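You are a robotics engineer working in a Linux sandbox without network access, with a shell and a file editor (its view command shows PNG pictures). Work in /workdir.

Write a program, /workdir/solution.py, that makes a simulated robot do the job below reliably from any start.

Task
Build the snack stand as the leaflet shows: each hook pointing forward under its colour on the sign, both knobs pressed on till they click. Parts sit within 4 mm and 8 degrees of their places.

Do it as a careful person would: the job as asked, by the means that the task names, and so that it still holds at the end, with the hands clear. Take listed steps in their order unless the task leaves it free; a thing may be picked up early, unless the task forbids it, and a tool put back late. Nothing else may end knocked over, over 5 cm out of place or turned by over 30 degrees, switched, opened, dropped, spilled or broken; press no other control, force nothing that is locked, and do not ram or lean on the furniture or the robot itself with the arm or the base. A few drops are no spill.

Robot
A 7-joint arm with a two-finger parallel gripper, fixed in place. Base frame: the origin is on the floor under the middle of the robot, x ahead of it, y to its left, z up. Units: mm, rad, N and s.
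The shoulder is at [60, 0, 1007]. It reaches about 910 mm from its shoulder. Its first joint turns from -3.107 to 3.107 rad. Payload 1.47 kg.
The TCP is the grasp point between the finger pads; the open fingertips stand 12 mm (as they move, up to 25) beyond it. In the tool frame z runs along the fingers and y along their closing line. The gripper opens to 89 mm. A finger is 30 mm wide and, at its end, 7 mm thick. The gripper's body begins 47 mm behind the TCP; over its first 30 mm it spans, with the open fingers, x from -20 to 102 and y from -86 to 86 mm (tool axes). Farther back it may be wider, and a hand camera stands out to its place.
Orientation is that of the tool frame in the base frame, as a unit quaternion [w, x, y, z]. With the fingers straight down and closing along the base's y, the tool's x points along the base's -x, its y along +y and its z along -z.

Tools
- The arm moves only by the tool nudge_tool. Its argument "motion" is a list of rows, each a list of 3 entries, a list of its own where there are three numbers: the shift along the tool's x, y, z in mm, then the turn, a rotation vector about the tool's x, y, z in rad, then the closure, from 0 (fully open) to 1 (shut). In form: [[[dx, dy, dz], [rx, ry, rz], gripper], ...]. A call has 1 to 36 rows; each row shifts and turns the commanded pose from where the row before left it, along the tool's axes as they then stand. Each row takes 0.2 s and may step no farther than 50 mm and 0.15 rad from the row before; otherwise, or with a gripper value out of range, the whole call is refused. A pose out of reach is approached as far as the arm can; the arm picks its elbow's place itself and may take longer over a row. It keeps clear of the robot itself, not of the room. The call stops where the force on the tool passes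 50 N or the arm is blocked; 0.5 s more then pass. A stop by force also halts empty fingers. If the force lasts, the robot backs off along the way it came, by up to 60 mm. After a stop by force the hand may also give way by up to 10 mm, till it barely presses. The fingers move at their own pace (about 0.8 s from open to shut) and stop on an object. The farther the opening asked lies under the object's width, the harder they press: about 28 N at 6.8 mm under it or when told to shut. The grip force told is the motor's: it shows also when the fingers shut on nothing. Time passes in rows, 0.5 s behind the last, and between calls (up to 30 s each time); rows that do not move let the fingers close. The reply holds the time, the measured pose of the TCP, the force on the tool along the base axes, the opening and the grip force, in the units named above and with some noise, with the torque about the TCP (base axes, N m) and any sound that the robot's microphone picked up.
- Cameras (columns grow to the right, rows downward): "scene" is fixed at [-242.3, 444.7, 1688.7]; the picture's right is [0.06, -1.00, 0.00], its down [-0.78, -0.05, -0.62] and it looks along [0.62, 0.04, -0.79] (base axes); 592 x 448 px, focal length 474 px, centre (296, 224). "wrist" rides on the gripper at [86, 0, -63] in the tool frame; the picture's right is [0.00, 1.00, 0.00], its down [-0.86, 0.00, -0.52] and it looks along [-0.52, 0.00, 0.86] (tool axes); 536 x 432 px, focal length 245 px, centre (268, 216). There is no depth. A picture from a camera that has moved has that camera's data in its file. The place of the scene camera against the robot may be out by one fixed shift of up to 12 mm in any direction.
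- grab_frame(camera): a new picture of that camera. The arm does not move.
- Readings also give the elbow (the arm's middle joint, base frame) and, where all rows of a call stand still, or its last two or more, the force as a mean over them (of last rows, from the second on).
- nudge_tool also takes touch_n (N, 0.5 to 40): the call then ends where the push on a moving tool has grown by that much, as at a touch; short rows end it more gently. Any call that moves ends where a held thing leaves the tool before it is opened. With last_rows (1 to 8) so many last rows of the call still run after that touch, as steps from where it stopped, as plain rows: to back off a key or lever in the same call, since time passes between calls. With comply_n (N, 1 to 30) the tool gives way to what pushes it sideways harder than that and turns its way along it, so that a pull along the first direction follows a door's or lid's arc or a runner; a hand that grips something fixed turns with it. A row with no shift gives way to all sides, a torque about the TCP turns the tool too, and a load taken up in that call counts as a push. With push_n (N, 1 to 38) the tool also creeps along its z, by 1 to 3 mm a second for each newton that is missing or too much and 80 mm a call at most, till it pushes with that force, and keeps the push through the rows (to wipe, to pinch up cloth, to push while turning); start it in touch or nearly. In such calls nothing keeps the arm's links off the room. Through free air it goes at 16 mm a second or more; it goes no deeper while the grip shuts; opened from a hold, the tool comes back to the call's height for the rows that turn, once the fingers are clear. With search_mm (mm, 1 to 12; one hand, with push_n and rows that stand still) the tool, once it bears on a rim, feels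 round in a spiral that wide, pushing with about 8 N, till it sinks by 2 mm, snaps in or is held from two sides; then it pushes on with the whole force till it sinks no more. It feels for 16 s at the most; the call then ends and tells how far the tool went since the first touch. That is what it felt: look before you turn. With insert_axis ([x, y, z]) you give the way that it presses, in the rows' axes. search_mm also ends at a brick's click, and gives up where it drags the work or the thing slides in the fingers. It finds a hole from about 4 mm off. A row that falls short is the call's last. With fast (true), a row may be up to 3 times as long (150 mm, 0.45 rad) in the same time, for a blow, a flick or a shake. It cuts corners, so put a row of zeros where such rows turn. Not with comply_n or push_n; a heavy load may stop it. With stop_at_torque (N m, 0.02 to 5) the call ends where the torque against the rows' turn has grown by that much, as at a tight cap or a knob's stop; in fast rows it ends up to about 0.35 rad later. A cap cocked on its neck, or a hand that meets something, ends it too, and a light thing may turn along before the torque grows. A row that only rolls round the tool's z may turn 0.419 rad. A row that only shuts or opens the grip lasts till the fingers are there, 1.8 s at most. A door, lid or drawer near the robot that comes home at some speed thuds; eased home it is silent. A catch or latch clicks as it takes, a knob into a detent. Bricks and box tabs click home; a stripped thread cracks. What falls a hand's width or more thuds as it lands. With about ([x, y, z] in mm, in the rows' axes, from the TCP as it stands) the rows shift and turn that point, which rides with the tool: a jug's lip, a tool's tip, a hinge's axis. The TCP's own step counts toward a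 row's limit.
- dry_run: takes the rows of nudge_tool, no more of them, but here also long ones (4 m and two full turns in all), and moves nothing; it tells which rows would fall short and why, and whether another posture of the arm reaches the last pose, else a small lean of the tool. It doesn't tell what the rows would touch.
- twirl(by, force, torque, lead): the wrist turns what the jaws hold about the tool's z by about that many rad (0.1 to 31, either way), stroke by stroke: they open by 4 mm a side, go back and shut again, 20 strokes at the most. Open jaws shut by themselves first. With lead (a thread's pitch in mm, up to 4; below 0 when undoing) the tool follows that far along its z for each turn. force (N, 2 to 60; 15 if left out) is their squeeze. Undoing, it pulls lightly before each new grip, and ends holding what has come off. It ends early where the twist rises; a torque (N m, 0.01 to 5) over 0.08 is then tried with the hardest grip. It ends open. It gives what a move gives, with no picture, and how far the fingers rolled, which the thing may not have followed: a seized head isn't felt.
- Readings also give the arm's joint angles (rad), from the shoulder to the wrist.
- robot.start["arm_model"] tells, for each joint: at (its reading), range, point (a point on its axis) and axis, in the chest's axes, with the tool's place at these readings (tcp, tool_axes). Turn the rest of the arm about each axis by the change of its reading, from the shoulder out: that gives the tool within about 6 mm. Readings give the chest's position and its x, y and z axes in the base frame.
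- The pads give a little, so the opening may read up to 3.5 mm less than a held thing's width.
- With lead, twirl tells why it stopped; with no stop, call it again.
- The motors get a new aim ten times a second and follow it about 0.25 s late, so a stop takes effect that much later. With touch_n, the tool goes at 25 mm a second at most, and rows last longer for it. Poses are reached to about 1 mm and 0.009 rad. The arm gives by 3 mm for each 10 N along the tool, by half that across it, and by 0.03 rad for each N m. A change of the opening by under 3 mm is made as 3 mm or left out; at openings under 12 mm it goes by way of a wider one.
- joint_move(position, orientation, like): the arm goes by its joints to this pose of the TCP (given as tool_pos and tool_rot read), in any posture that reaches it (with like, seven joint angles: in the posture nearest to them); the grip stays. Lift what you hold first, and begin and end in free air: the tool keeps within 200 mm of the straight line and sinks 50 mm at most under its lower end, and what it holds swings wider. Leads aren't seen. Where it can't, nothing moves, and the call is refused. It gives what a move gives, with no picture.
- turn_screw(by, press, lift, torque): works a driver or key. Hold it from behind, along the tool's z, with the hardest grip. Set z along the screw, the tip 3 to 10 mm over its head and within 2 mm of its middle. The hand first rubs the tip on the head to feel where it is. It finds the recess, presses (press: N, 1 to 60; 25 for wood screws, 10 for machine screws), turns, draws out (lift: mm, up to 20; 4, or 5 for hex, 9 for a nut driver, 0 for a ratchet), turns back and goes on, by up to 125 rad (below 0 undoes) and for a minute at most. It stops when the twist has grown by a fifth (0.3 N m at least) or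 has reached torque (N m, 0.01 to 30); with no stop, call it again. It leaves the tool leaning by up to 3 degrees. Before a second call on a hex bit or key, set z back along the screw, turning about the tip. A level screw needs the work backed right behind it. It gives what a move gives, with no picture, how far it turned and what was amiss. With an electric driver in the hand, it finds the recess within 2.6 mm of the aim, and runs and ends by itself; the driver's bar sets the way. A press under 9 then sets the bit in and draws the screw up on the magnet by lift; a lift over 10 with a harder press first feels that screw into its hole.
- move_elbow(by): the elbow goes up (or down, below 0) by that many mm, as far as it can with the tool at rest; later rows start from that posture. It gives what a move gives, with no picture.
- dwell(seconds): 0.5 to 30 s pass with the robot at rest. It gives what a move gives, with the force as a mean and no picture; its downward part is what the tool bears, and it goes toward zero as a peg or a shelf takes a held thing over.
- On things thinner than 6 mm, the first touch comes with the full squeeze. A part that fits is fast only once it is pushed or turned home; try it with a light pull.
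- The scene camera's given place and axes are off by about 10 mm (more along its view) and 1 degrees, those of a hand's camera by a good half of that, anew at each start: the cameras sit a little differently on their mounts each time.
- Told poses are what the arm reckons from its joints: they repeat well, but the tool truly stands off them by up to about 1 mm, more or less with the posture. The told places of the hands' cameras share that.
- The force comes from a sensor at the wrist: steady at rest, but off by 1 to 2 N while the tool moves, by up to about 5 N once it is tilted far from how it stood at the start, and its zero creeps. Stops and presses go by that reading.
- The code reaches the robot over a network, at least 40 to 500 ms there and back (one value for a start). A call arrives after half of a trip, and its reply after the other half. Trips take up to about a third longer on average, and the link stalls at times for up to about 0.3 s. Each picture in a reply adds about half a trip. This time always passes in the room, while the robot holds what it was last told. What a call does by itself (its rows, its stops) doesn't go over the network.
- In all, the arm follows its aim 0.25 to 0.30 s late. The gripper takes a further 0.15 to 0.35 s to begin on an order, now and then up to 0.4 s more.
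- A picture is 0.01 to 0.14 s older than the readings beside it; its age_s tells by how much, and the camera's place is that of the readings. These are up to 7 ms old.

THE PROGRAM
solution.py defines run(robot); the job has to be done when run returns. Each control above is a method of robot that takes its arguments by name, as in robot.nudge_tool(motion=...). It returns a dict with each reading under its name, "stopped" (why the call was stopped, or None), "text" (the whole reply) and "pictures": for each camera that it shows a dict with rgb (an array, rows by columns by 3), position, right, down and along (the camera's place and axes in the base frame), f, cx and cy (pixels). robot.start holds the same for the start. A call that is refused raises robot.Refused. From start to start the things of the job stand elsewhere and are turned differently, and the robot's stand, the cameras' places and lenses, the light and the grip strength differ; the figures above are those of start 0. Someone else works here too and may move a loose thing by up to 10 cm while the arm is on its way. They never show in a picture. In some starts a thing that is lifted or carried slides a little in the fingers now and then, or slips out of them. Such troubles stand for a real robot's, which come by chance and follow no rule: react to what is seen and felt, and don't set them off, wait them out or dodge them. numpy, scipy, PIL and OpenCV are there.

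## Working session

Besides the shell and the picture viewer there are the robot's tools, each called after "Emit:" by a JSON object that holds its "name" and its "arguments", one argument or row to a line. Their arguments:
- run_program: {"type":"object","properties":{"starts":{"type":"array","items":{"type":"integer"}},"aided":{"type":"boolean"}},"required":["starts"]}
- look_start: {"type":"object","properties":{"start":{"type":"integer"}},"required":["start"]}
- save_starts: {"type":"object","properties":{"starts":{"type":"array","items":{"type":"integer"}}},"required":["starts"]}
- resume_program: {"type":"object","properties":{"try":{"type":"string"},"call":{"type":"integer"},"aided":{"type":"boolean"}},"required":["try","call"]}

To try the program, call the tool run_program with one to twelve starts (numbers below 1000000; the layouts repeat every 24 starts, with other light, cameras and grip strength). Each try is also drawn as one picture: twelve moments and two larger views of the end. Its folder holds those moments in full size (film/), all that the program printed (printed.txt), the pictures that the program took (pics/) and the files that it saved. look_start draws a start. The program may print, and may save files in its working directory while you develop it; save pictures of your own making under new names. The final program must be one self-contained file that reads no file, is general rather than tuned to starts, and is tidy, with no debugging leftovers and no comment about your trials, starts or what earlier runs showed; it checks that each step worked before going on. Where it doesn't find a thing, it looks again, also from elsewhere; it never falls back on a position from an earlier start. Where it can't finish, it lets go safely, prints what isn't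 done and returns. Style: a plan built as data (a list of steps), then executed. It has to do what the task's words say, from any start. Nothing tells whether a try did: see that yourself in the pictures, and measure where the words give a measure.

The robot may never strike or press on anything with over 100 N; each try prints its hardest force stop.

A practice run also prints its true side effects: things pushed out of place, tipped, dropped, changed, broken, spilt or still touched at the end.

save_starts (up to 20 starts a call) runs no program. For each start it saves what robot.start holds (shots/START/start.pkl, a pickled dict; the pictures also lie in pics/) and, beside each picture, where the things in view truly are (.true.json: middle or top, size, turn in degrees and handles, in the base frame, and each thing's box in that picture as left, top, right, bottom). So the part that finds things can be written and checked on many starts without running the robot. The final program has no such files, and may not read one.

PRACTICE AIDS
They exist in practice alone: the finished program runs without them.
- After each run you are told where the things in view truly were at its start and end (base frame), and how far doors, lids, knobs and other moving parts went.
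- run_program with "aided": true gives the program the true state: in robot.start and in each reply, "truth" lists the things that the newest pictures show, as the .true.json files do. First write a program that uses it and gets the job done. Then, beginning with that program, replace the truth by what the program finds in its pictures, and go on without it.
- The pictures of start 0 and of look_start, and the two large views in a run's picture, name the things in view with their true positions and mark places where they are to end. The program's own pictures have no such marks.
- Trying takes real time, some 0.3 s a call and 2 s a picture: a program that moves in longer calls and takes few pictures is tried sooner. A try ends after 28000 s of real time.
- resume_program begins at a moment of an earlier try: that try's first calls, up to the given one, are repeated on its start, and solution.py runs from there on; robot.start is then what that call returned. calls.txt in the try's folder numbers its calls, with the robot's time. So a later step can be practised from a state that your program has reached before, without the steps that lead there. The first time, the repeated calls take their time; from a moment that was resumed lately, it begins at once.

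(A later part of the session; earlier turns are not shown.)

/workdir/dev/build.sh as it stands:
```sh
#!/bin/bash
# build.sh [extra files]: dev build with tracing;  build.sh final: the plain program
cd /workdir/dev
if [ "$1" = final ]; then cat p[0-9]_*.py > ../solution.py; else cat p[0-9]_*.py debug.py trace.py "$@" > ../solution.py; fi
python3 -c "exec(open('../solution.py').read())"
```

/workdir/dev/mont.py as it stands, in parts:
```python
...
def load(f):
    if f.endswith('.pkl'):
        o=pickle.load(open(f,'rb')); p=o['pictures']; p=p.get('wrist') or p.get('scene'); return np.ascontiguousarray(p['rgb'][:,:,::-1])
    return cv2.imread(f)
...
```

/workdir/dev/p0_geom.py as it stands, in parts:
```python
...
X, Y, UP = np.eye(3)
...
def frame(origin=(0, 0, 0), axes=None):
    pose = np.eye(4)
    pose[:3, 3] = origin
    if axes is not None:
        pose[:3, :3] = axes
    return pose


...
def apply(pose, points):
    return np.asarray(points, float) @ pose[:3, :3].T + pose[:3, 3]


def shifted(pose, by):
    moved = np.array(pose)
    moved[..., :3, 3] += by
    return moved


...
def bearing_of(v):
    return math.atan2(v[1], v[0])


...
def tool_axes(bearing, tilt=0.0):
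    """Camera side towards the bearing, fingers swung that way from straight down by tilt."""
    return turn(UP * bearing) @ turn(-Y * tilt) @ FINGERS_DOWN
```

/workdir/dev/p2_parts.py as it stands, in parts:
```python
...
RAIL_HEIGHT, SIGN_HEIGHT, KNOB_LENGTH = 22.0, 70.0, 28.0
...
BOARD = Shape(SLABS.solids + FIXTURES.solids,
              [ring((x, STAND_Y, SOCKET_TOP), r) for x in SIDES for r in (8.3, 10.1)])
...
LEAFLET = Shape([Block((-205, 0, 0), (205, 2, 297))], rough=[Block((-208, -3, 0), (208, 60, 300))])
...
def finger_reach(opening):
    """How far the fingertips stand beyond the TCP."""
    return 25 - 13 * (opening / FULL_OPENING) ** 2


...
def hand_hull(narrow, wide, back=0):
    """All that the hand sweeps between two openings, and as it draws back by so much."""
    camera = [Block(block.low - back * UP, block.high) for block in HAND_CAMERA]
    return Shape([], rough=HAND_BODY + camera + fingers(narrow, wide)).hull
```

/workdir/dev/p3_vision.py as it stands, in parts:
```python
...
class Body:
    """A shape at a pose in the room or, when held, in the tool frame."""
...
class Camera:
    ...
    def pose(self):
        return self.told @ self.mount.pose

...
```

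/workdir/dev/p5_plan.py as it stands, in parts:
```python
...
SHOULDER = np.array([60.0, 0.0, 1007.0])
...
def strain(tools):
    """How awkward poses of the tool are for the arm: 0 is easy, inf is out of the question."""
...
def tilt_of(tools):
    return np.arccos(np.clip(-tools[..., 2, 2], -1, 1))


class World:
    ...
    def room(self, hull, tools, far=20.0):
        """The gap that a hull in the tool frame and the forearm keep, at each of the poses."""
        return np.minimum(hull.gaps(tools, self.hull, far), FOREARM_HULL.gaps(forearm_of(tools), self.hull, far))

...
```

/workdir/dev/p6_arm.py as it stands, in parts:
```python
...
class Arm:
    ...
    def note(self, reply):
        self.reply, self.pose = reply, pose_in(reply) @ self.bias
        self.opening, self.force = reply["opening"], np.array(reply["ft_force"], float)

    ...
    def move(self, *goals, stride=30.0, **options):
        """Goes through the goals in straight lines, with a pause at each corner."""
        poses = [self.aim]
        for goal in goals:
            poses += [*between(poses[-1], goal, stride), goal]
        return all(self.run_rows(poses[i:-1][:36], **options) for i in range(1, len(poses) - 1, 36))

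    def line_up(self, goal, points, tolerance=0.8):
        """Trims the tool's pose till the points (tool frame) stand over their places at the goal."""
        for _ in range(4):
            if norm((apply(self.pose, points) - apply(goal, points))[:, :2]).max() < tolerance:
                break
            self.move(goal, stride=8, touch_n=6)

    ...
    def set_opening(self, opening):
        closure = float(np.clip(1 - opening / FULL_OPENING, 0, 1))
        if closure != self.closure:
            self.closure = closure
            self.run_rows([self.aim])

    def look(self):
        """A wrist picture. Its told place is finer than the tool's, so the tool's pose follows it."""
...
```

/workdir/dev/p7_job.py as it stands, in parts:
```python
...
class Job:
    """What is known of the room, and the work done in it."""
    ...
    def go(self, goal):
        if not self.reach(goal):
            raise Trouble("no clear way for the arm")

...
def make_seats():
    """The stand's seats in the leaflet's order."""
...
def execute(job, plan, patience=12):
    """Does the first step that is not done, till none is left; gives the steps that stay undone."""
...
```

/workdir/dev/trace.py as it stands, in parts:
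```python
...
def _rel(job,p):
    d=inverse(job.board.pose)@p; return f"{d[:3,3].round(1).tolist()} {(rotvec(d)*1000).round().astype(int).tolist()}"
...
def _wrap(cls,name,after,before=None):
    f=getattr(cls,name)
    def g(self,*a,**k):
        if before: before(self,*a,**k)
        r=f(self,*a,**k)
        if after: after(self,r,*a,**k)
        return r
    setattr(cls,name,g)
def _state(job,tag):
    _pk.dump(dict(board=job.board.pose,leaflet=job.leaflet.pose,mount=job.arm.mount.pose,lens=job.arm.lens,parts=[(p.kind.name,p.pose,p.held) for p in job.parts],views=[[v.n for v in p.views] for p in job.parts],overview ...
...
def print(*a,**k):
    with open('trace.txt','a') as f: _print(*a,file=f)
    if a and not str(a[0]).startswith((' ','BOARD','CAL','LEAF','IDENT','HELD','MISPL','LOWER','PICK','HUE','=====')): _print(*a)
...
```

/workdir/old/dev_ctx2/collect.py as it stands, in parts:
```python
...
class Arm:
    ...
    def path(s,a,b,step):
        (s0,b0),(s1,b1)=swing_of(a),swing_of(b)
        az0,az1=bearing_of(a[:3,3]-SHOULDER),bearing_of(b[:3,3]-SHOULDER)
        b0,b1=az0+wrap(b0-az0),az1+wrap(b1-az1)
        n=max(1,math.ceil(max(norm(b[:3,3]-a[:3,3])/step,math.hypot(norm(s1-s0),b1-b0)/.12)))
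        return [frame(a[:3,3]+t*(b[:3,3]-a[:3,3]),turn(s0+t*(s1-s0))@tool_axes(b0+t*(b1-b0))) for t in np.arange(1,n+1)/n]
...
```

```bash
cd /workdir/dev; sed -n 290,540p p7_job.py; cat debug.py trace.py
```

```text
        self.arm.set_opening(0)
        if not -3.6 < self.arm.opening - transfer.pinch.width < 2:
            self.arm.set_opening(opening)
            self.arm.move(take @ back)
            raise Trouble(f"the fingers did not close on the {part.kind.name}")
        rise = self.world(part).clear_height(part.shape, part.pose) + STANDOFF
        part.pose, part.held, part.views, self.grasp = inverse(transfer.grip), True, [], transfer
        if not self.arm.move(shifted(self.arm.aim, rise * UP), stride=5, touch_n=12):
            raise Trouble(f"the {part.kind.name} does not lift")

    def refit_held(self, part):
        """Looks how the part sits in the fingers; gives the picture, and how far the part was off."""
        view, tries, taken = self.look(), [], inverse(self.grasp.grip)
        stiff = min(0.04, 1 / part.shape.radius)
        for start, slack, handicap in ((taken, 1, 0), (part.pose, 1, 0.02), (part.pose, 7, 0.05)):
            trial = Body(part.shape, start, True)
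            pivot = apply(inverse(start) @ taken, self.grasp.pinch.point)
            freedom = Freedom(trial, (slack, 0.6, 0.7 * slack), (stiff, slack / 45, stiff), pivot, np.eye(3))
            fit([view], [trial], [freedom], self.others(part), 5 + 3 * slack)
            share, count = support([view], trial, self.others(part))
            tries.append(((share - CHANCE - handicap) * count, trial.pose))
        before, part.pose = part.pose, max(tries, key=lambda t: t[0])[1]
        return view, distance(before, part.pose, part.shape.radius)

    def misplacement(self, over, view):
        """How the points that a part goes on over stand off their places: a shift and a turn on the level."""
        if not over:
            return frame()
        wanted, found = [], []
        for seat, point in over:
            trial = Body(seat.part.shape, seat.part.pose)
            fit([view], [trial], [Freedom(trial, (1, 1, 0.3), (0, 0, 0.004))], self.others(seat.part), 5)
            wanted.append(apply(self.place(seat), point))
            found.append(apply(trial.pose, point))
        yaw = wrap(bearing_of(found[-1] - found[0]) - bearing_of(wanted[-1] - wanted[0]))
        return frame(np.mean(found, 0) * [1, 1, 0]) @ spin(yaw) @ frame(np.mean(wanted, 0) * [-1, -1, 0])

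    def lower(self, part, goal, rise):
        """Lowers a part, slowly where it enters and where it lands, till it bears; gives the height left."""
        def height():
            return (self.arm.pose @ part.pose)[2, 3] - goal[2, 3]

        for end, stride in ((max(rise - 16, 8), 1.6), (8, 5), (-9, 1.6)):
            way = height() - end
            if way > 0 and not self.arm.move(shifted(self.arm.aim, -way * UP), stride=stride, touch_n=4):
                break
        return height()

    def put(self, part, goal, over=(), give=0.0):
        """Carries the held part over a goal, lines it up by sight, lowers it and lets go."""
        rise = self.world().clear_height(part.shape, goal)
        above = shifted(goal, (rise + STANDOFF) * UP)
        if self.reach(shifted(above, -50 * self.board.pose[:3, 1] * bool(rise > 10)) @ inverse(part.pose)):
            self.refit_held(part)
        for hop in HOPS:
            for _ in range(3):
                self.go(above @ inverse(part.pose))
                view, off = self.refit_held(part)
                if off < 3:
                    break
            target = shifted(self.misplacement(over, view) @ goal, self.board.pose[:3, :2] @ hop)
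            tool = shifted(target, rise * UP) @ inverse(part.pose)
            self.arm.move(tool, stride=4, touch_n=4)
            entries = [apply(self.place(seat), point) for seat, point in over] or [target[:3, 3]]
            self.arm.line_up(tool, apply(part.pose @ inverse(target), np.array(entries) * [1, 1, 0] + target[2, 3] * UP))
            if self.lower(part, goal, rise) < give + 4:
                return self.let_go(part, goal)
            self.arm.move(shifted(self.arm.aim, (above[2, 3] - (self.arm.pose @ part.pose)[2, 3]) * UP), stride=8)
        raise Trouble(f"the {part.kind.name} does not go in")

    def let_go(self, part, pose):
        self.arm.set_opening(self.widest(self.grasp.pinch, self.arm.pose, part))
        part.pose, part.held, part.views = pose, False, [self.camera]
        self.arm.move(self.arm.aim @ frame(-APPROACH * UP), stride=12)

    def set_aside(self, part, goals, later):
        """Puts a part down where the goals will be easy to reach from."""
        self.locate(part)
        detour = best_detour(part.kind, part.pose, goals, self.world(part), later)
        if detour.goal is None:
            raise Trouble(f"no grip on the {part.kind.name}")
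        self.pick(part, detour)
        self.put(part, detour.goal)

    def secure_knobs(self):
        """Brings in any knob that might roll off the board, or could not be taken once the stand is up."""
        stand = [Body(seat.part.shape, self.place(seat)) for seat in self.seats if seat.part.kind is not KNOBS]
        later = World(self.board.pose, [self.leaflet, *stand])
        for seat in self.seats[len(stand):]:
            part, goals = seat.part, self.place(seat) @ KNOBS.twins
            inside = (np.abs(apply(inverse(self.board.pose), part.middle)[:2]) < BOARD_HALF - 22).all()
            if not inside or best_transfer(KNOBS, part.pose, goals, later).goal is None:
                self.set_aside(part, goals, later)

    def free(self, part, goals):
        """Sets aside a loose part that bars the way to this one."""
        for seat in sorted(self.seats, key=lambda s: norm(s.part.middle - part.middle) if s.part.pose is not None else 1e9):
            other = seat.part
            if not seat.filled and other is not part and other.pose is not None:
                world = World(self.board.pose, [body for body in self.others(part)[1:] if body is not other])
                if best_detour(part.kind, part.pose, goals, world, world).goal is not None:
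                    return self.set_aside(other, self.place(seat) @ other.kind.twins, self.world(other))
        raise Trouble(f"no grip on the {part.kind.name}")

    def matches(self, seat):
        """Whether a hook has its seat's colour; else it changes seats with the hook there."""
        part = seat.part
        if part.kind is not HOOKS:
            return True
        spots = patch_of((-11.2, 11.2), (-5, 0, 5), (-4, -8)), patch_of((-6, 0, 6), (-5, 0, 5), [0.4]), patch_of((-6, 0, 6), (-10, 10), (-6, -12))
        hue = hue_of(part.views, apply(part.pose, np.vstack(spots)), self.others())
        best = min((s for s in self.seats if s.hue is not None and not s.filled), key=lambda s: abs(wrap(s.hue - hue)))
        seat.part, best.part = best.part, part
        return best is seat

    def install(self, seat):
        """Brings a part to its seat, by way of another grip where one grip cannot do it."""
        for _ in range(8):
            part = seat.part
            self.locate(part)
            if not self.matches(seat):
                continue
            if self.seated(seat):
                seat.filled = True
                return
            world, goals = self.world(part), self.place(seat) @ part.kind.twins
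            transfer = best_transfer(part.kind, part.pose, goals, world)
            if transfer.cost > 7:
                reverse = self.place(seat) @ spin(math.pi)
                transfer = min(transfer, best_detour(part.kind, part.pose, goals, world, world, [reverse]), key=cost_of)
            if transfer.goal is None:
                self.free(part, goals)
                continue
            self.pick(part, transfer)
            if norm(transfer.goal[:2, 3] - goals[0, :2, 3]) < 1:
                self.put(part, transfer.goal, seat.over, seat.give)
                part.pose = self.place(seat) if transfer.cost <= 7 else part.pose
            else:
                self.put(part, transfer.goal)
        raise Trouble(f"the {seat.name} does not stay in its place")

    def press(self, seat):
        """Presses a knob straight down with the shut fingers, harder and harder, till it clicks."""
        head, world = apply(seat.part.pose, KNOB_LENGTH * UP), self.world(seat.part)
        heading = bearing_of(head - SHOULDER)
        tools = np.array([frame(head, tool_axes(heading + roll, tilt)) @ frame((13 * (tilt > 0), 0, -finger_reach(0)))
                          for tilt in (0, 0.25, 0.5) for roll in (0, -0.5, 0.5)])
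        costs = strain(shifted(tools, 20 * UP)) + tilt_of(tools)
        tool = tools[np.argmin(np.where(world.room(hand_hull(0, 0), tools) > 10, costs, np.inf))]
        self.arm.set_opening(0)
        self.go(shifted(tool, 20 * UP))
        self.arm.line_up(shifted(tool, 20 * UP), [np.zeros(3)])
        self.arm.move(shifted(tool, 5 * UP), stride=5, touch_n=4)
        clicked = False
        for force in (15, 28, 40):
            self.arm.move(shifted(self.arm.aim, -25 * UP), stride=0.8, touch_n=min(max(force - self.arm.force[2], 2), 40))
            if clicked := "click" in self.arm.reply["text"]:
                break
        self.arm.move(shifted(tool, 25 * UP), stride=8)
        if not clicked:
            raise Trouble(f"the {seat.name} did not click")

    def regroup(self):
        """Gets ready for a step: puts back a part that is still held, and goes home."""
        part = self.held
        if part and self.arm.opening < self.grasp.pinch.width - 3.6:
            self.lose(part)
        elif part:
            self.put(part, self.grasp.take @ inverse(self.grasp.grip))
        if self.arm.lens is not None:
            self.go_home()
        for part in self.parts:
            if part.fallen:
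                self.locate(part)
                part.fallen = False

    def lose(self, part):
        """Takes a part that left the fingers to be back in place if it was over one, else on the ground below."""
        pose = self.arm.pose @ part.pose
        places = [self.grasp.take @ inverse(self.grasp.grip), self.grasp.goal]
        below = shifted(pose, -self.world().heights(pose, part.shape.corners).min() * UP)
        part.pose = next((place for place in places if norm((place - pose)[:2, 3]) < 6), below)
        part.held, part.fallen, self.overview = False, True, []

    def leave(self):
        """Ends with empty fingers and the hand clear; what cannot be put back is set down where it is."""
        with suppress(Trouble):
            self.regroup()
        with suppress(Trouble):
            if part := self.held:
                self.arm.move(shifted(self.arm.aim, -400 * UP), stride=5, touch_n=4)
                self.let_go(part, self.arm.pose @ part.pose)
            if self.arm.lens is not None:
                self.go_home()


# ---------------------------------------------------------------- the plan

@dataclass(eq=False)
class Step:
    what: str
    act: Callable
    seat: Seat = None


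def make_seats():
    """The stand's seats in the leaflet's order."""
    tip, names = (0, 0, POST_LENGTH), ("left", "right")
    posts = [Seat(f"{name} post", Part(POSTS, kept), (x, STAND_Y, POST_SEAT))
             for name, kept, x in zip(names, POSTS_KEPT, SIDES)]
    tips = [(post, tip) for post in posts]
    rail = Seat("rail", Part(RAILS), (0, STAND_Y, RAIL_SEAT), tips)
    hooks = [Seat(f"{name} hook", Part(HOOKS, kept), (x, STAND_Y, HOOK_SEAT), [(rail, (x, 0, RAIL_HEIGHT))])
             for name, kept, x in zip(("left", "middle", "right"), HOOKS_KEPT, FIELDS)]
    sign = Seat("sign", Part(SIGNS, SIGN_KEPT), (0, STAND_Y, SIGN_SEAT), tips)
    knobs = [Seat(f"{name} knob", Part(KNOBS), (x, STAND_Y, KNOB_SEAT), [over], give=3)
             for name, x, over in zip(names, SIDES, tips)]
    return [*posts, rail, *hooks, sign, *knobs]


def make_plan(seats):
    plan = [Step("find the board", Job.survey), Step("find the parts", Job.take_stock),
            Step("secure the knobs", Job.secure_knobs), Step("read the sign", Job.read_sign)]
    for seat in seats:
        plan.append(Step(f"fit the {seat.name}", Job.install, seat))
        if seat.part.kind is KNOBS:
            plan.append(Step(f"press the {seat.name} on", Job.press, seat))
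    return plan + [Step("check the stand", Job.check)]


def execute(job, plan, patience=12):
    """Does the first step that is not done, till none is left; gives the steps that stay undone."""
    done = []
    while (todo := [step for step in plan if step not in done]) and patience > 0:
        step = todo[0]
        try:
            job.regroup()
            step.act(job, *[step.seat] * bool(step.seat))
            done.append(step)
        except Trouble as trouble:
            print(f"{step.what}: {trouble}")
            patience -= 7 if isinstance(trouble, Missing) else 1
        done = [step for step in done if not step.seat or step.seat.filled]
    job.leave()
    return todo


def run(robot):
    seats = make_seats()
    undone = execute(Job(robot, seats), make_plan(seats))
    print("not done: " + ", ".join(step.what for step in undone) if undone else "the stand is built")


import pickle as _pk, time as _time
np.set_printoptions(suppress=True,precision=2,linewidth=200)
class Spy:
    def __init__(s,r):
        s.r=r; s.start=r.start; s.Refused=r.Refused; s.n=0; s.last=r.start; s.truth=r.start.get('truth'); s.tag=''; s.quiet=False
    def __getattr__(s,name):
        f=getattr(s.r,name)
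        def call(**k):
            o=f(**k); s.n+=1
            if o.get('truth'): s.truth=o['truth']
            if name=='grab_frame':
                o2=dict(o); o2['tool']=pose_in(s.last); o2['opening']=s.last['opening']; _pk.dump(o2,open(f'p{s.n:03d}.pkl','wb')); print(f'  #{s.n} picture',k['camera'])
            elif 'tool_pos' in o and name!='dry_run':
                s.last=o
                known=('time_s','tool_pos','tool_rot','ft_force','moment','opening','finger_force','joint angles','elbow','chest','joints allow','mean force')
                extra=[l.replace('the force on the tool changed by as much as was asked; the commanded pose now lies on the row\'s line, as far along as the tool got','TOUCH') for l in o['text'].split('\n') if not l.startswith(known)]
                opt={a:b for a,b in k.items() if a not in('motion','position','orientation','like')}
                if not s.quiet: print(f"  #{s.n} {name[:5]}{len(k.get('motion',[]))} {opt or ''} t={o['time_s']} p={o['tool_pos']} F={o['ft_force']} M={o['moment']} o={o['opening']}/{o['finger_force']} q={np.round(o['joint angles'],1).tolist()} ez={o['elbow'][2]:.0f}",*extra)
            return o
        return call


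# ---- dev tracing
_run=run
def _rel(job,p):
    d=inverse(job.board.pose)@p; return f"{d[:3,3].round(1).tolist()} {(rotvec(d)*1000).round().astype(int).tolist()}"
_names={'post':'stand post','rail':'hook rail','hook':'packet hook','sign':'snack sign','knob':'end knob'}
def _truth(job,part,pose):
    T=[t for t in (job.robot.truth or []) if t['name']==_names[part.kind.name]]
    if not T or pose is None: return ''
    m=apply(pose,part.shape.middle); t=min(T,key=lambda t:norm(m-t['centre']))
    return f"| est-true {(job.board.pose[:3,:3].T@(m-t['centre'])).round(1).tolist()} true {apply(inverse(job.board.pose),t['centre']).round().tolist()} yaw {t['yaw']} tilt {t['tilt']}"
def _wrap(cls,name,after,before=None):
    f=getattr(cls,name)
    def g(self,*a,**k):
        if before: before(self,*a,**k)
        r=f(self,*a,**k)
        if after: after(self,r,*a,**k)
        return r
    setattr(cls,name,g)
def _state(job,tag):
    _pk.dump(dict(board=job.board.pose,leaflet=job.leaflet.pose,mount=job.arm.mount.pose,lens=job.arm.lens,parts=[(p.kind.name,p.pose,p.held) for p in job.parts],views=[[v.n for v in p.views] for p in job.parts],overview=[v.n for v in job.overview],tag=tag),open(f's{job.robot.n:03d}_{tag}.pkl','wb'))
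_wrap(Arm,'look',lambda a,v:setattr(v,'n',a.robot.n))
_wrap(Job,'find_board',lambda j,r,v,*a:print('BOARD',j.board.pose[:3,3],'yaw %.4f'%bearing_of(j.board.pose[:3,0]),'support %.2f'%support(v,j.board)[0]))
_wrap(Job,'calibrate',lambda j,r,v,*a:print('CAL',j.board.pose[:3,3],'yaw %.4f'%bearing_of(j.board.pose[:3,0]),'mount',j.arm.mount.pose[:3,3],rotvec(j.arm.mount.pose)*1000,'support %.2f'%support(v,j.board,j.others())[0]))
_wrap(Job,'survey',lambda j,r:(print('LEAFLET',_rel(j,j.leaflet.pose),'lens',j.arm.lens[:3,3]),_state(j,'survey')))
_wrap(Job,'identify',lambda j,r,p:(print('IDENT',p.kind.name,r,_rel(j,p.pose),[round(float(support([v],p,j.others(p))[0]),2) for v in p.views],_truth(j,p,p.pose)),_state(j,'ident')))
_wrap(Job,'refit',lambda j,r,p,v,*a:print('      refit',p.kind.name,'%.2f/%d'%r,_rel(j,p.pose)))
_wrap(Job,'refit_held',lambda j,r,p:(print('HELD',p.kind.name,'off %.1f'%r[1],'vs grip',(p.pose@j.grasp.grip)[:3,3],rotvec(p.pose@j.grasp.grip)*1000,'%.2f/%d'%support([r[0]],p,j.others(p)),_truth(j,p,r[0].tool@p.pose)),_state(j,'held')))
_wrap(Job,'misplacement',lambda j,r,over,v:over and print('MISPLACED',[(j.board.pose[:3,:3].T@(apply(r@j.place(s),q)-apply(j.place(s),q)))[:2].round(1).tolist() for s,q in over]))
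_wrap(Job,'lower',lambda j,r,p,g,rise:print('LOWERED left %.1f of %.0f'%(r,rise),_rel(j,j.arm.pose@p.pose)))
_wrap(Job,'pick',None,lambda j,p,t:print('PICK',p.kind.name,'cost %.1f'%t.cost,t.pinch.point,'spot',apply(inverse(t.grip),t.pinch.point).round().tolist(),'tilt %.2f -> %.2f'%(tilt_of(t.take),tilt_of(t.goal@t.grip)),'goal',_rel(j,t.goal)))
_wrap(Job,'read_sign',lambda j,r:print('HUES',[s.hue and round(s.hue,2) for s in j.seats]))
for _n in ('install','press'): _wrap(Job,_n,None,lambda j,s,_n=_n:print('=====',_n,s.name,'cpu %.0f'%_time.process_time()))
_print=print
def print(*a,**k):
    with open('trace.txt','a') as f: _print(*a,file=f)
    if a and not str(a[0]).startswith((' ','BOARD','CAL','LEAF','IDENT','HELD','MISPL','LOWER','PICK','HUE','=====')): _print(*a)
def run(robot):
    try: _run(Spy(robot))
    except Exception:
        import traceback; print(traceback.format_exc())
```

```bash
cd /workdir; ls runs; ls runs/011_start0 | grep -v '^p[0-9]' | tail -20; grep -n "press" runs/011_start0/trace.txt | head; sed -n '/===== press/,+22p' runs/011_start0/trace.txt | cut -c1-330 | head -40; cat dev/tools.py dev/env.py dev/tr.sh
```

```text
003_start3
004_start2
005_start0
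006_start17
006_start2
006_start5
007_start1
008_start2
009_start0
009_start2
010_start0
010_start2
011_start0
011_start2
012_start0
s203_held.pkl
s214_ident.pkl
s219_ident.pkl
s228_held.pkl
s230_held.pkl
s241_ident.pkl
s246_ident.pkl
s255_held.pkl
s257_held.pkl
s267_ident.pkl
s272_ident.pkl
s281_held.pkl
s283_held.pkl
s294_ident.pkl
s299_ident.pkl
s310_held.pkl
s312_held.pkl
s327_ident.pkl
solution.py
trace.txt
585:===== press left knob cpu 48
591:press the left knob on: the arm fell short
594:===== press left knob cpu 48
600:press the left knob on: the arm fell short
603:===== press left knob cpu 48
610:press the left knob on: the arm fell short
613:===== press left knob cpu 49
619:press the left knob on: the arm fell short
622:===== press left knob cpu 49
628:press the left knob on: the arm fell short
===== press left knob cpu 48
  #330 nudge1  t=642.6 p=[350.4, 391.2, 1108.7] F=[0.6, -0.6, -0.5] M=[0.1, 0.04, 0.04] o=0.0/21.2 q=[1.2, -0.3, -0.2, 2.1, -0.2, 0.9, 0.3] ez=1302
  #331 nudge7  t=645.6 p=[375.7, 594.3, 1086.4] F=[0.4, -0.6, -0.5] M=[0.12, 0.02, 0.02] o=0.0/21.3 q=[1.2, 0.3, -0.1, 1.5, 0.0, 0.8, -0.0] ez=1271
  #332 nudge4 {'touch_n': 4} t=647.2 p=[375.8, 593.8, 1071.6] F=[0.5, -0.8, -0.5] M=[0.15, 0.03, 0.04] o=0.0/21.0 q=[1.2, 0.3, -0.1, 1.5, 0.0, 0.8, -0.0] ez=1271
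  #333 nudge32 {'touch_n': np.float64(15.5)} t=653.9 p=[376.0, 593.7, 1065.7] F=[0.5, -0.5, 1.3] M=[0.13, 0.03, 0.04] o=0.0/22.2 q=[1.2, 0.3, -0.1, 1.6, 0.0, 0.8, -0.0] ez=1272 stopped in row 30: TOUCH
  #334 nudge32 {'touch_n': np.float64(26.7)} t=661.0 p=[376.0, 594.2, 1064.2] F=[0.8, -1.0, 23.6] M=[0.13, 0.11, 0.08] o=0.0/22.0 q=[1.2, 0.3, -0.1, 1.6, 0.0, 0.7, -0.0] ez=1273
press the left knob on: the arm fell short
  #335 nudge7  t=664.0 p=[350.9, 393.9, 1090.1] F=[0.7, -0.5, -0.4] M=[0.09, 0.06, 0.04] o=0.0/21.1 q=[1.1, -0.3, -0.1, 2.1, -0.1, 0.9, 0.3] ez=1303 heard: thud
  #336 nudge1  t=664.9 p=[350.0, 392.1, 1109.0] F=[0.8, -1.0, -0.2] M=[0.16, 0.08, 0.07] o=0.0/21.2 q=[1.1, -0.3, -0.1, 2.1, -0.1, 0.9, 0.3] ez=1302
===== press left knob cpu 48
  #337 nudge7  t=667.4 p=[376.7, 594.6, 1086.5] F=[0.5, -0.9, -0.9] M=[0.2, 0.03, 0.04] o=0.0/21.1 q=[1.2, 0.3, -0.1, 1.5, 0.0, 0.8, -0.0] ez=1271
  #338 nudge1 {'touch_n': 6} t=668.4 p=[375.6, 594.4, 1086.2] F=[0.7, -0.5, -0.7] M=[0.12, 0.06, 0.04] o=0.0/21.4 q=[1.2, 0.3, -0.1, 1.5, 0.0, 0.8, -0.0] ez=1272
  #339 nudge4 {'touch_n': 4} t=669.9 p=[376.0, 593.8, 1070.9] F=[0.6, -0.5, -0.9] M=[0.11, 0.04, 0.04] o=0.0/20.7 q=[1.2, 0.3, -0.1, 1.6, 0.0, 0.8, -0.0] ez=1271
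  #340 nudge32 {'touch_n': np.float64(15.9)} t=677.0 p=[375.2, 593.3, 1046.3] F=[0.7, -0.6, 1.0] M=[0.11, 0.05, 0.04] o=0.0/21.2 q=[1.2, 0.3, -0.1, 1.6, 0.0, 0.7, -0.0] ez=1271
  #341 nudge32 {'touch_n': np.float64(27.0)} t=684.2 p=[376.4, 594.6, 1042.2] F=[-1.2, -3.6, 23.6] M=[0.47, -0.06, 0.07] o=0.0/20.9 q=[1.2, 0.3, -0.1, 1.7, 0.0, 0.7, -0.0] ez=1272
press the left knob on: the arm fell short
  #342 nudge8  t=686.8 p=[349.7, 392.8, 1093.5] F=[0.6, -0.7, -0.5] M=[0.12, 0.05, 0.03] o=0.0/20.9 q=[1.1, -0.3, -0.2, 2.1, -0.2, 0.9, 0.3] ez=1303
  #343 nudge1  t=687.8 p=[349.9, 392.9, 1109.1] F=[0.2, -0.6, -0.6] M=[0.12, 0.02, 0.03] o=0.0/21.4 q=[1.1, -0.3, -0.1, 2.1, -0.2, 0.9, 0.3] ez=1302
===== press left knob cpu 48
  #344 nudge7  t=690.8 p=[376.5, 593.1, 1086.6] F=[0.5, -0.7, -1.0] M=[0.16, 0.04, 0.04] o=0.0/21.1 q=[1.1, 0.3, -0.1, 1.5, 0.0, 0.8, -0.0] ez=1272
  #345 nudge1 {'touch_n': 6} t=691.8 p=[376.4, 594.3, 1085.2] F=[0.6, -0.8, -0.7] M=[0.15, 0.06, 0.06] o=0.0/21.2 q=[1.1, 0.3, -0.1, 1.5, 0.0, 0.8, -0.0] ez=1271
  #346 nudge1 {'touch_n': 6} t=693.5 p=[375.7, 593.8, 1084.9] F=[0.4, -0.8, -0.9] M=[0.17, 0.02, 0.04] o=0.0/21.1 q=[1.2, 0.3, -0.1, 1.5, 0.0, 0.8, -0.0] ez=1272
  #347 nudge3 {'touch_n': 4} t=694.8 p=[375.5, 595.0, 1070.4] F=[0.7, -1.0, -0.5] M=[0.18, 0.07, 0.06] o=0.0/21.5 q=[1.1, 0.3, -0.1, 1.5, 0.0, 0.8, -0.0] ez=1271
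===== press left knob cpu 49
  #352 nudge7  t=715.0 p=[376.5, 594.1, 1086.3] F=[0.9, -0.8, -0.2] M=[0.14, 0.09, 0.06] o=0.0/21.3 q=[1.2, 0.3, -0.1, 1.5, 0.0, 0.8, -0.0] ez=1271
  #353 nudge1 {'touch_n': 6} t=715.9 p=[375.6, 594.2, 1085.4] F=[0.7, -1.0, -0.8] M=[0.18, 0.07, 0.06] o=0.0/21.5 q=[1.2, 0.3, -0.1, 1.5, 0.0, 0.8, -0.0] ez=1272
  #354 nudge3 {'touch_n': 4} t=717.4 p=[376.0, 594.0, 1069.7] F=[0.7, -0.9, -0.6] M=[0.16, 0.07, 0.05] o=0.0/21.0 q=[1.2, 0.3, -0.1, 1.6, 0.0, 0.8, -0.0] ez=1271
  #355 nudge32 {'touch_n': np.float64(15.6)} t=724.5 p=[375.7, 593.8, 1046.3] F=[0.7, -0.8, 2.0] M=[0.15, 0.06, 0.04] o=0.0/21.7 q=[1.2, 0.3, -0.1, 1.6, 0.0, 0.7, -0.0] ez=1270
  #356 nudge32 {'touch_n': np.float64(26.0)} t=731.7 p=[376.2, 595.4, 1045.9] F=[0.4, -1.3, 24.0] M=[0.15, 0.09, 0.05] o=0.0/22.2 q=[1.2, 0.3, -0.1, 1.6, 0.0, 0.7, -0.0] ez=1271
press the left knob on: the arm fell short
  #357 nudge8  t=734.2 p=[349.2, 391.9, 1088.1] F=[1.0, -0.8, -0.4] M=[0.13, 0.11, 0.06] o=0.0/20.9 q=[1.2, -0.3, -0.2, 2.1, -0.2, 0.9, 0.3] ez=1303
  #358 nudge1  t=735.2 p=[351.1, 393.2, 1109.3] F=[0.7, -1.2, -0.7] M=[0.19, 0.06, 0.05] o=0.0/21.3 q=[1.2, -0.3, -0.2, 2.1, -0.2, 0.9, 0.3] ez=1302
===== press left knob cpu 49
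  #359 nudge7  t=737.4 p=[375.7, 595.3, 1087.1] F=[0.9, -0.4, -0.3] M=[0.11, 0.09, 0.05] o=0.0/21.0 q=[1.2, 0.3, -0.1, 1.5, 0.0, 0.8, -0.0] ez=1271
  #360 nudge1 {'touch_n': 6} t=738.3 p=[375.7, 593.8, 1085.7] F=[0.9, -1.0, -0.8] M=[0.18, 0.09, 0.07] o=0.0/21.5 q=[1.2, 0.3, -0.1, 1.5, 0.0, 0.8, -0.0] ez=1272
  #361 nudge3 {'touch_n': 4} t=739.7 p=[374.4, 594.3, 1070.8] F=[0.8, -0.9, -0.7] M=[0.17, 0.07, 0.06] o=0.0/20.9 q=[1.2, 0.3, -0.1, 1.6, 0.0, 0.8, -0.0] ez=1271
  #362 nudge32 {'touch_n': np.float64(15.7)} t=746.8 p=[374.5, 594.4, 1046.3] F=[0.9, -1.0, 1.0] M=[0.16, 0.1, 0.07] o=0.0/21.2 q=[1.2, 0.3, -0.1, 1.6, 0.0, 0.7, -0.0] ez=1270
  #363 nudge32 {'touch_n': np.float64(27.0)} t=753.9 p=[376.4, 595.5, 1045.1] F=[0.3, -1.7, 23.9] M=[0.13, 0.07, 0.05] o=0.0/21.9 q=[1.2, 0.3, -0.1, 1.6, 0.1, 0.7, -0.0] ez=1271
press the left knob on: the arm fell short
  #364 nudge8  t=756.5 p=[349.4, 392.5, 1089.7] F=[0.8, -1.0, -0.2] M=[0.15, 0.09, 0.06] o=0.0/20.6 q=[1.1, -0.3, -0.2, 2.1, -0.2, 0.9, 0.3] ez=1303
import pickle,json,sys,glob,time
np.set_printoptions(suppress=True,precision=2,linewidth=170)
def pose_of(r):
    w,x,y,z=r['tool_rot']; return frame(r['tool_pos'],Rotation.from_quat([x,y,z,w]).as_matrix())
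def load_start(n): return pickle.load(open(f'/workdir/shots/{n}/start.pkl','rb'))
def load_view(f,mount,cam='wrist',smount=None):
    o=pickle.load(open(f,'rb'))
    if cam not in o['pictures']: cam='scene'; mount=smount or Mount()
    cp=lambda p:frame(p['position'],Rotation.from_matrix(np.array([p['right'],p['down'],p['along']]).T).as_matrix())
    if 'tool' in o: T=o['tool']
    else:
        s0=load_start(int(f.split('_start')[1].split('/')[0]))
        T=cp(o['pictures'][cam])@inverse(cp(s0['pictures']['wrist']))@pose_of(s0)
    v=View(o['pictures'][cam],mount,T,o.get('opening',88.7)); v.truth=o.get('truth'); v.name=f; v.cam=cam; return v
def draw(view,bodies,others=(),box=None,scale=2,gamma=.7,spacing=3):
    im=(255*(np.clip(view.rgb,0,255)/255)**gamma).astype(np.uint8)[:,:,::-1]
    x0,y0,x1,y1=box or (0,0,im.shape[1],im.shape[0])
    im=cv2.copyMakeBorder(im,400,400,400,400,cv2.BORDER_CONSTANT)[y0+400:y1+400,x0+400:x1+400]
    im=cv2.resize(im,None,fx=scale,fy=scale,interpolation=cv2.INTER_CUBIC)
    for b in bodies:
        pts,px,n=view.edges(b,[*bodies,*others],spacing)
        for p in px:
            q=((p-[x0,y0]+.5)*scale-.5)*16
            cv2.circle(im,(int(q[0]),int(q[1])),int(16*(1 if scale>2.5 else .6)),(0,0,255),-1,cv2.LINE_AA,4)
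    return im
def zoom(view,bodies,at,r=40,size=400,others=(),**k):
    c=np.clip(np.round(view.project(np.array([at],float))[0]).astype(int),-100,600)
    return draw(view,bodies,others,(c[0]-r,c[1]-r,c[0]+r,c[1]+r),size/(2*r),**k)
def label(im,t):
    im=np.ascontiguousarray(im); cv2.putText(im,str(t),(3,13),0,.45,(0,255,255),1,cv2.LINE_AA); return im
def sheet(ims,cols=3,out='/workdir/v/m.png'):
    h=max(i.shape[0] for i in ims); w=max(i.shape[1] for i in ims); rows=(len(ims)+cols-1)//cols
    M=np.zeros((rows*h,cols*w,3),np.uint8)
    for k,i in enumerate(ims): M[k//cols*h:k//cols*h+i.shape[0],k%cols*w:k%cols*w+i.shape[1]]=i
    cv2.imwrite(out,M)
def truth_of(start): return json.load(open(f'/workdir/shots/{start%24}/pics/000_scene.true.json'))['things']
def true_board(start):
    T=truth_of(start)
    sg=[t for t in T if t['name']=='snack sign'][0]; yaw=math.radians(sg['yaw']); U=turn(UP*yaw)[:,0]; V=turn(UP*yaw)[:,1]
    O=np.array(sg['centre'],float)+295*U-60*V
    u,v=round(O@U/10)*10,round(O@V/5)*5
    return frame(u*U+v*V+749*UP,turn(UP*yaw))
def rel(B,p):
    d=inverse(B)@p; return d[:3,3].round(1).tolist(),(rotvec(d)*1000).round().astype(int).tolist()
KINDS={k.name:k for k in (POSTS,RAILS,HOOKS,SIGNS,KNOBS)}
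def load_state(f):
    s=pickle.load(open(f,'rb')); d=f.rsplit('/',1)[0]
    class S: pass
    o=S(); o.raw=s; o.mount=Mount(s['mount']); o.board=Body(BOARD,s['board']); o.leaflet=Body(LEAFLET,s['leaflet'])
    o.parts=[Body(KINDS[n].shape,p,h) for n,p,h in s['parts']]
    def view(n):
        v=load_view(f'{d}/p{n:03d}.pkl',o.mount)
        if s['lens'] is not None: v.tool=v.told@inverse(s['lens'])
        v.n=n; return v
    o.view=view
    o.others=lambda p=None:[o.board,o.leaflet]+[q for q in o.parts if q.pose is not None and q is not p]
    return o
for f in sorted(__import__('glob').glob('/workdir/dev/p[0-9]_*.py'))+['/workdir/dev/tools.py']: exec(compile(open(f).read(),f,'exec'))
#!/bin/bash
# tr.sh run pattern n : trace lines from the first match of pattern on, compact
grep -v "refit\|picture" /workdir/runs/$1/trace.txt | sed -n "/$2/,\$p" | head -${3:-40} | sed -e 's/ M=\[[^]]*\]//' -e "s/{'touch_n': \([0-9.]*\)}/T\1/" -e 's/, /,/g' -e 's/  */ /g' | cut -c1-${4:-210}
```

```bash
cd /workdir/dev; cat > mkresume.py <<'EOF'
"""mkresume.py RUN CALL [extra.py]: a dev build that goes on from the last saved state at or before CALL"""
import sys,glob,pickle,base64,subprocess,re
run,call=sys.argv[1],int(sys.argv[2])
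fs=[f for f in glob.glob(f'/workdir/runs/{run}/s[0-9]*.pkl') if int(re.search(r'/s(\d+)_',f).group(1))<=call]
import os
f=max(fs,key=lambda f:(int(re.search(r'/s(\d+)_',f).group(1)),os.path.getmtime(f))); s=pickle.load(open(f,'rb')); print(f,s.get('step'))
code=f'''
import base64 as _b
_S=_pk.loads(_b.b64decode({base64.b64encode(pickle.dumps(s))!r}))
def _restore(robot):
    seats=make_seats(); job=Job(robot,seats); s=_S
    job.board=Body(BOARD,s['board']); job.leaflet=Body(LEAFLET,s['leaflet']); job.arm.mount.pose=s['mount']; job.arm.lens=s['lens']
    job.arm.closure=s.get('closure',0.0); job.look()
    for k,(seat,(n,p,h)) in enumerate(zip(seats,s['parts'])):
        seat.part.pose,seat.part.held=p,h; seat.part.views=[job.camera] if s['views'][k] else []
        if 'filled' in s: seat.filled,seat.hue=s['filled'][k],s['hues'][k]
    return job,seats
def _go(robot):
    job,seats=_restore(robot); plan=make_plan(seats); names=[p.what for p in plan]
    undone=execute(job,plan[names.index(_S['step']):])
    print("not done:",[u.what for u in undone])
def _run(robot): _go(robot)
'''
open('/tmp/resume.py','w').write(code)
subprocess.run(['/workdir/dev/build.sh','/tmp/resume.py',*sys.argv[3:]])
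EOF
python3 - <<'EOF'
import re
s=open('/workdir/dev/trace.py').read()
s=s.replace("tag=tag),open(","tag=tag,step=getattr(job,'step',None),closure=job.arm.closure,filled=[s.filled for s in job.seats],hues=[s.hue for s in job.seats]),open(")
s=s.replace("for _n in ('install','press'): _wrap(Job,_n,None,lambda j,s,_n=_n:print('=====',_n,s.name,'cpu %.0f'%_time.process_time()))\n",
"""_mk=make_plan
def make_plan(seats):
    plan=_mk(seats)
    for st in plan:
        def act(job,*a,st=st,f=st.act):
            job.step=st.what; print('=====',st.what,'call',job.robot.n,'cpu %.0f'%_time.process_time())
            if job.arm.lens is not None: _state(job,'step')
            return f(job,*a)
        st.act=act
    return plan
""")
open('/workdir/dev/trace.py','w').write(s)
EOF
cat > /tmp/e.py <<'EOF'
def _run(robot):
    job,seats=_restore(robot); arm=job.arm; seat=seats[7]
    print('knob',_rel(job,seat.part.pose))
    head, world = apply(seat.part.pose, KNOB_LENGTH * UP), job.world(seat.part)
    heading = bearing_of(head - SHOULDER)
    tools = np.array([frame(head, tool_axes(heading + roll, tilt)) @ frame((13 * (tilt > 0), 0, -finger_reach(0)))
                      for tilt in (0, 0.12,0.25, 0.5) for roll in (0, -0.5, 0.5)])
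    costs = strain(shifted(tools, 20 * UP)) + 3*tilt_of(tools)
    print(costs)
    tool = tools[np.argmin(np.where(world.room(hand_hull(0, 0), tools) > 10, costs, np.inf))]
    arm.set_opening(0)
    job.go(shifted(tool, 20 * UP)); arm.line_up(shifted(tool, 20 * UP), [np.zeros(3)]); job.look()
    arm.move(shifted(tool, -8 * UP), stride=1.5, touch_n=3)
    axis=(arm.pose[:3,:3].T@-UP).tolist(); print('axis',axis,tool[:3,3])
    for f in (15,25,32,38):
        try:
            r=robot.nudge_tool(motion=[[[0,0,0],[0,0,0],1.0]]*15,push_n=f,insert_axis=axis)
        except robot.Refused as e:
            print('refused',e); r=robot.nudge_tool(motion=[[[0,0,0],[0,0,0],1.0]]*15,push_n=f)
        arm.note(r); print(r['text'])
        if 'click' in r['text']: break
    job.look(); arm.aim=arm.pose
    arm.note(robot.nudge_tool(motion=[[(-3*np.array(axis)).tolist(),[0,0,0],1.0]]*15)); arm.aim=arm.pose
    job.look()
EOF
python3 mkresume.py 011_start0 329 /tmp/e.py; head -5 ../runs/011_start0/calls.txt; sed -n 328,333p ../runs/011_start0/calls.txt | cut -c1-150
```

```text
/workdir/runs/011_start0/s327_ident.pkl None
1 0.1 s grab_frame
2 2.9 s nudge_tool
3 7.3 s joint_move
4 7.5 s grab_frame
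5 11.6 s nudge_tool
328 638.2 s nudge_tool
329 640.4 s joint_move
330 642.6 s nudge_tool
331 645.6 s nudge_tool
332 647.2 s nudge_tool
333 653.9 s nudge_tool
```

Emit:
{"name": "resume_program", "arguments": {
  "try": "011_start0",
  "call": 329,
  "aided": true
}}

```text
start 0: the program ran to its end; ended at 674 s after 15 calls; force stops 0; side effects: none; picture: runs/013_start0/film.png
truly, at the start (base frame, mm): stand post middle [633.0, 350.0, 880.0], turned -45.0 degrees; stand post middle [696.0, 287.0, 880.0], turned -45.0 degrees; packet hook middle [636.0, 155.0, 778.0], turned -45.0 degrees; packet hook middle [523.0, 268.0, 778.0], turned -45.0 degrees; packet hook middle [579.0, 212.0, 778.0], turned -45.0 degrees; hook rail middle [127.0, 655.0, 760.0], turned 147.0 degrees; snack sign middle [226.0, 686.0, 784.0], turned -45.0 degrees; end knob middle [414.0, 334.0, 760.0], turned 53.0 degrees; end knob middle [453.0, 292.0, 760.0], turned 58.0 degrees
truly, at the end (base frame, mm): stand post middle [374.0, 594.0, 886.0], turned -16.0 degrees; stand post middle [552.0, 418.0, 886.0], turned -30.0 degrees; packet hook middle [375.0, 528.0, 932.0], turned -45.0 degrees; packet hook middle [431.0, 473.0, 932.0], turned -45.0 degrees; packet hook middle [487.0, 418.0, 933.0], turned -45.0 degrees; hook rail middle [463.0, 506.0, 926.0], turned 135.0 degrees; snack sign middle [463.0, 506.0, 972.0], turned -45.0 degrees; end knob middle [412.0, 336.0, 761.0], turned 143.0 degrees; end knob middle [374.0, 594.0, 1022.0], turned -132.0 degrees; stand foot middle [433.0, 476.0, 768.0], turned -45.0 degrees; stand leaflet middle [341.0, 866.0, 873.0], turned -45.0 degrees; grey work board middle [392.0, 435.0, 761.0], turned -45.0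 degrees; left curtain middle [775.0, 672.0, 1174.0], slid to 644.6 (shut 0.0, open 806.0)
truly, parts that move: left curtain slides from 0 (shut) to 806 (open) mm: 644.6 at the start, 644.6 to 644.6 on the way, 644.6 at the end
knob [-125.3, 99.4, 260.4] [-49, 11, 38]
[ inf  inf  inf  inf  inf  inf 1.1  1.3  1.3  1.5  1.56 1.56]
axis [-0.2496611735483654, 0.001358888422539126, 0.9683323044516836] [ 378.    599.21 1064.62]
time_s: 657.8
tool_pos: [378.3, 599.5, 1062.9]
tool_rot: [-0.071, 0.85, 0.51, 0.112]
ft_force: [0.3, -1.1, 15.0]
mean force: [0.51, -0.96, 12.96]
moment: [-0.02, 0.13, 0.0]
opening: 0.0
finger_force: 21.8
joint angles: [1.126, 0.529, -0.07, 1.131, 0.049, 1.216, -0.023]
elbow: [146.1, 173.0, 1234.2]
joints allow a turn about the tool's z of: [3.316, -3.142]
chest position: [-0.1, -0.4, 1007.1]
chest axes: [[1.0, 0.0, 0.0002], [0.0, 1.0, 0.0003], [-0.0002, -0.0003, 1.0]]
time_s: 661.5
tool_pos: [378.7, 599.7, 1062.8]
tool_rot: [-0.074, 0.849, 0.51, 0.118]
ft_force: [0.7, -0.9, 24.6]
mean force: [0.79, -1.01, 23.49]
moment: [-0.1, 0.19, 0.01]
opening: 0.0
finger_force: 22.2
joint angles: [1.126, 0.518, -0.07, 1.154, 0.047, 1.194, -0.023]
elbow: [145.2, 170.1, 1235.9]
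joints allow a turn about the tool's z of: [3.316, -3.142]
chest position: [-0.2, -0.6, 1007.1]
chest axes: [[1.0, 0.0, 0.0003], [0.0, 1.0, 0.0005], [-0.0003, -0.0005, 1.0]]
time_s: 665.2
tool_pos: [378.9, 600.1, 1062.7]
tool_rot: [-0.076, 0.849, 0.509, 0.121]
ft_force: [1.3, -1.3, 31.3]
mean force: [0.98, -1.24, 31.04]
moment: [-0.16, 0.22, 0.01]
opening: 0.0
finger_force: 21.7
joint angles: [1.126, 0.511, -0.068, 1.166, 0.045, 1.178, -0.021]
elbow: [145.1, 168.9, 1236.9]
joints allow a turn about the tool's z of: [3.316, -3.142]
chest position: [-0.3, -0.6, 1007.0]
chest axes: [[1.0, 0.0, 0.0004], [0.0, 1.0, 0.0007], [-0.0004, -0.0007, 1.0]]
time_s: 669.5
tool_pos: [379.8, 601.3, 1063.5]
tool_rot: [-0.077, 0.848, 0.509, 0.124]
ft_force: [0.4, -0.9, 2.6]
mean force: [0.79, -1.36, 37.17]
moment: [0.05, 0.09, 0.02]
opening: 0.0
finger_force: 22.0
joint angles: [1.122, 0.508, -0.063, 1.171, 0.04, 1.169, -0.019]
elbow: [145.2, 167.8, 1238.1]
joints allow a turn about the tool's z of: [3.316, -3.142]
chest position: [-0.0, -0.1, 1006.9]
chest axes: [[1.0, 0.0, 0.0], [0.0, 1.0, 0.0001], [0.0, -0.0001, 1.0]]
stops so far: 1
stopped in row 15: the arm was blocked; the commanded pose is now the measured one
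```

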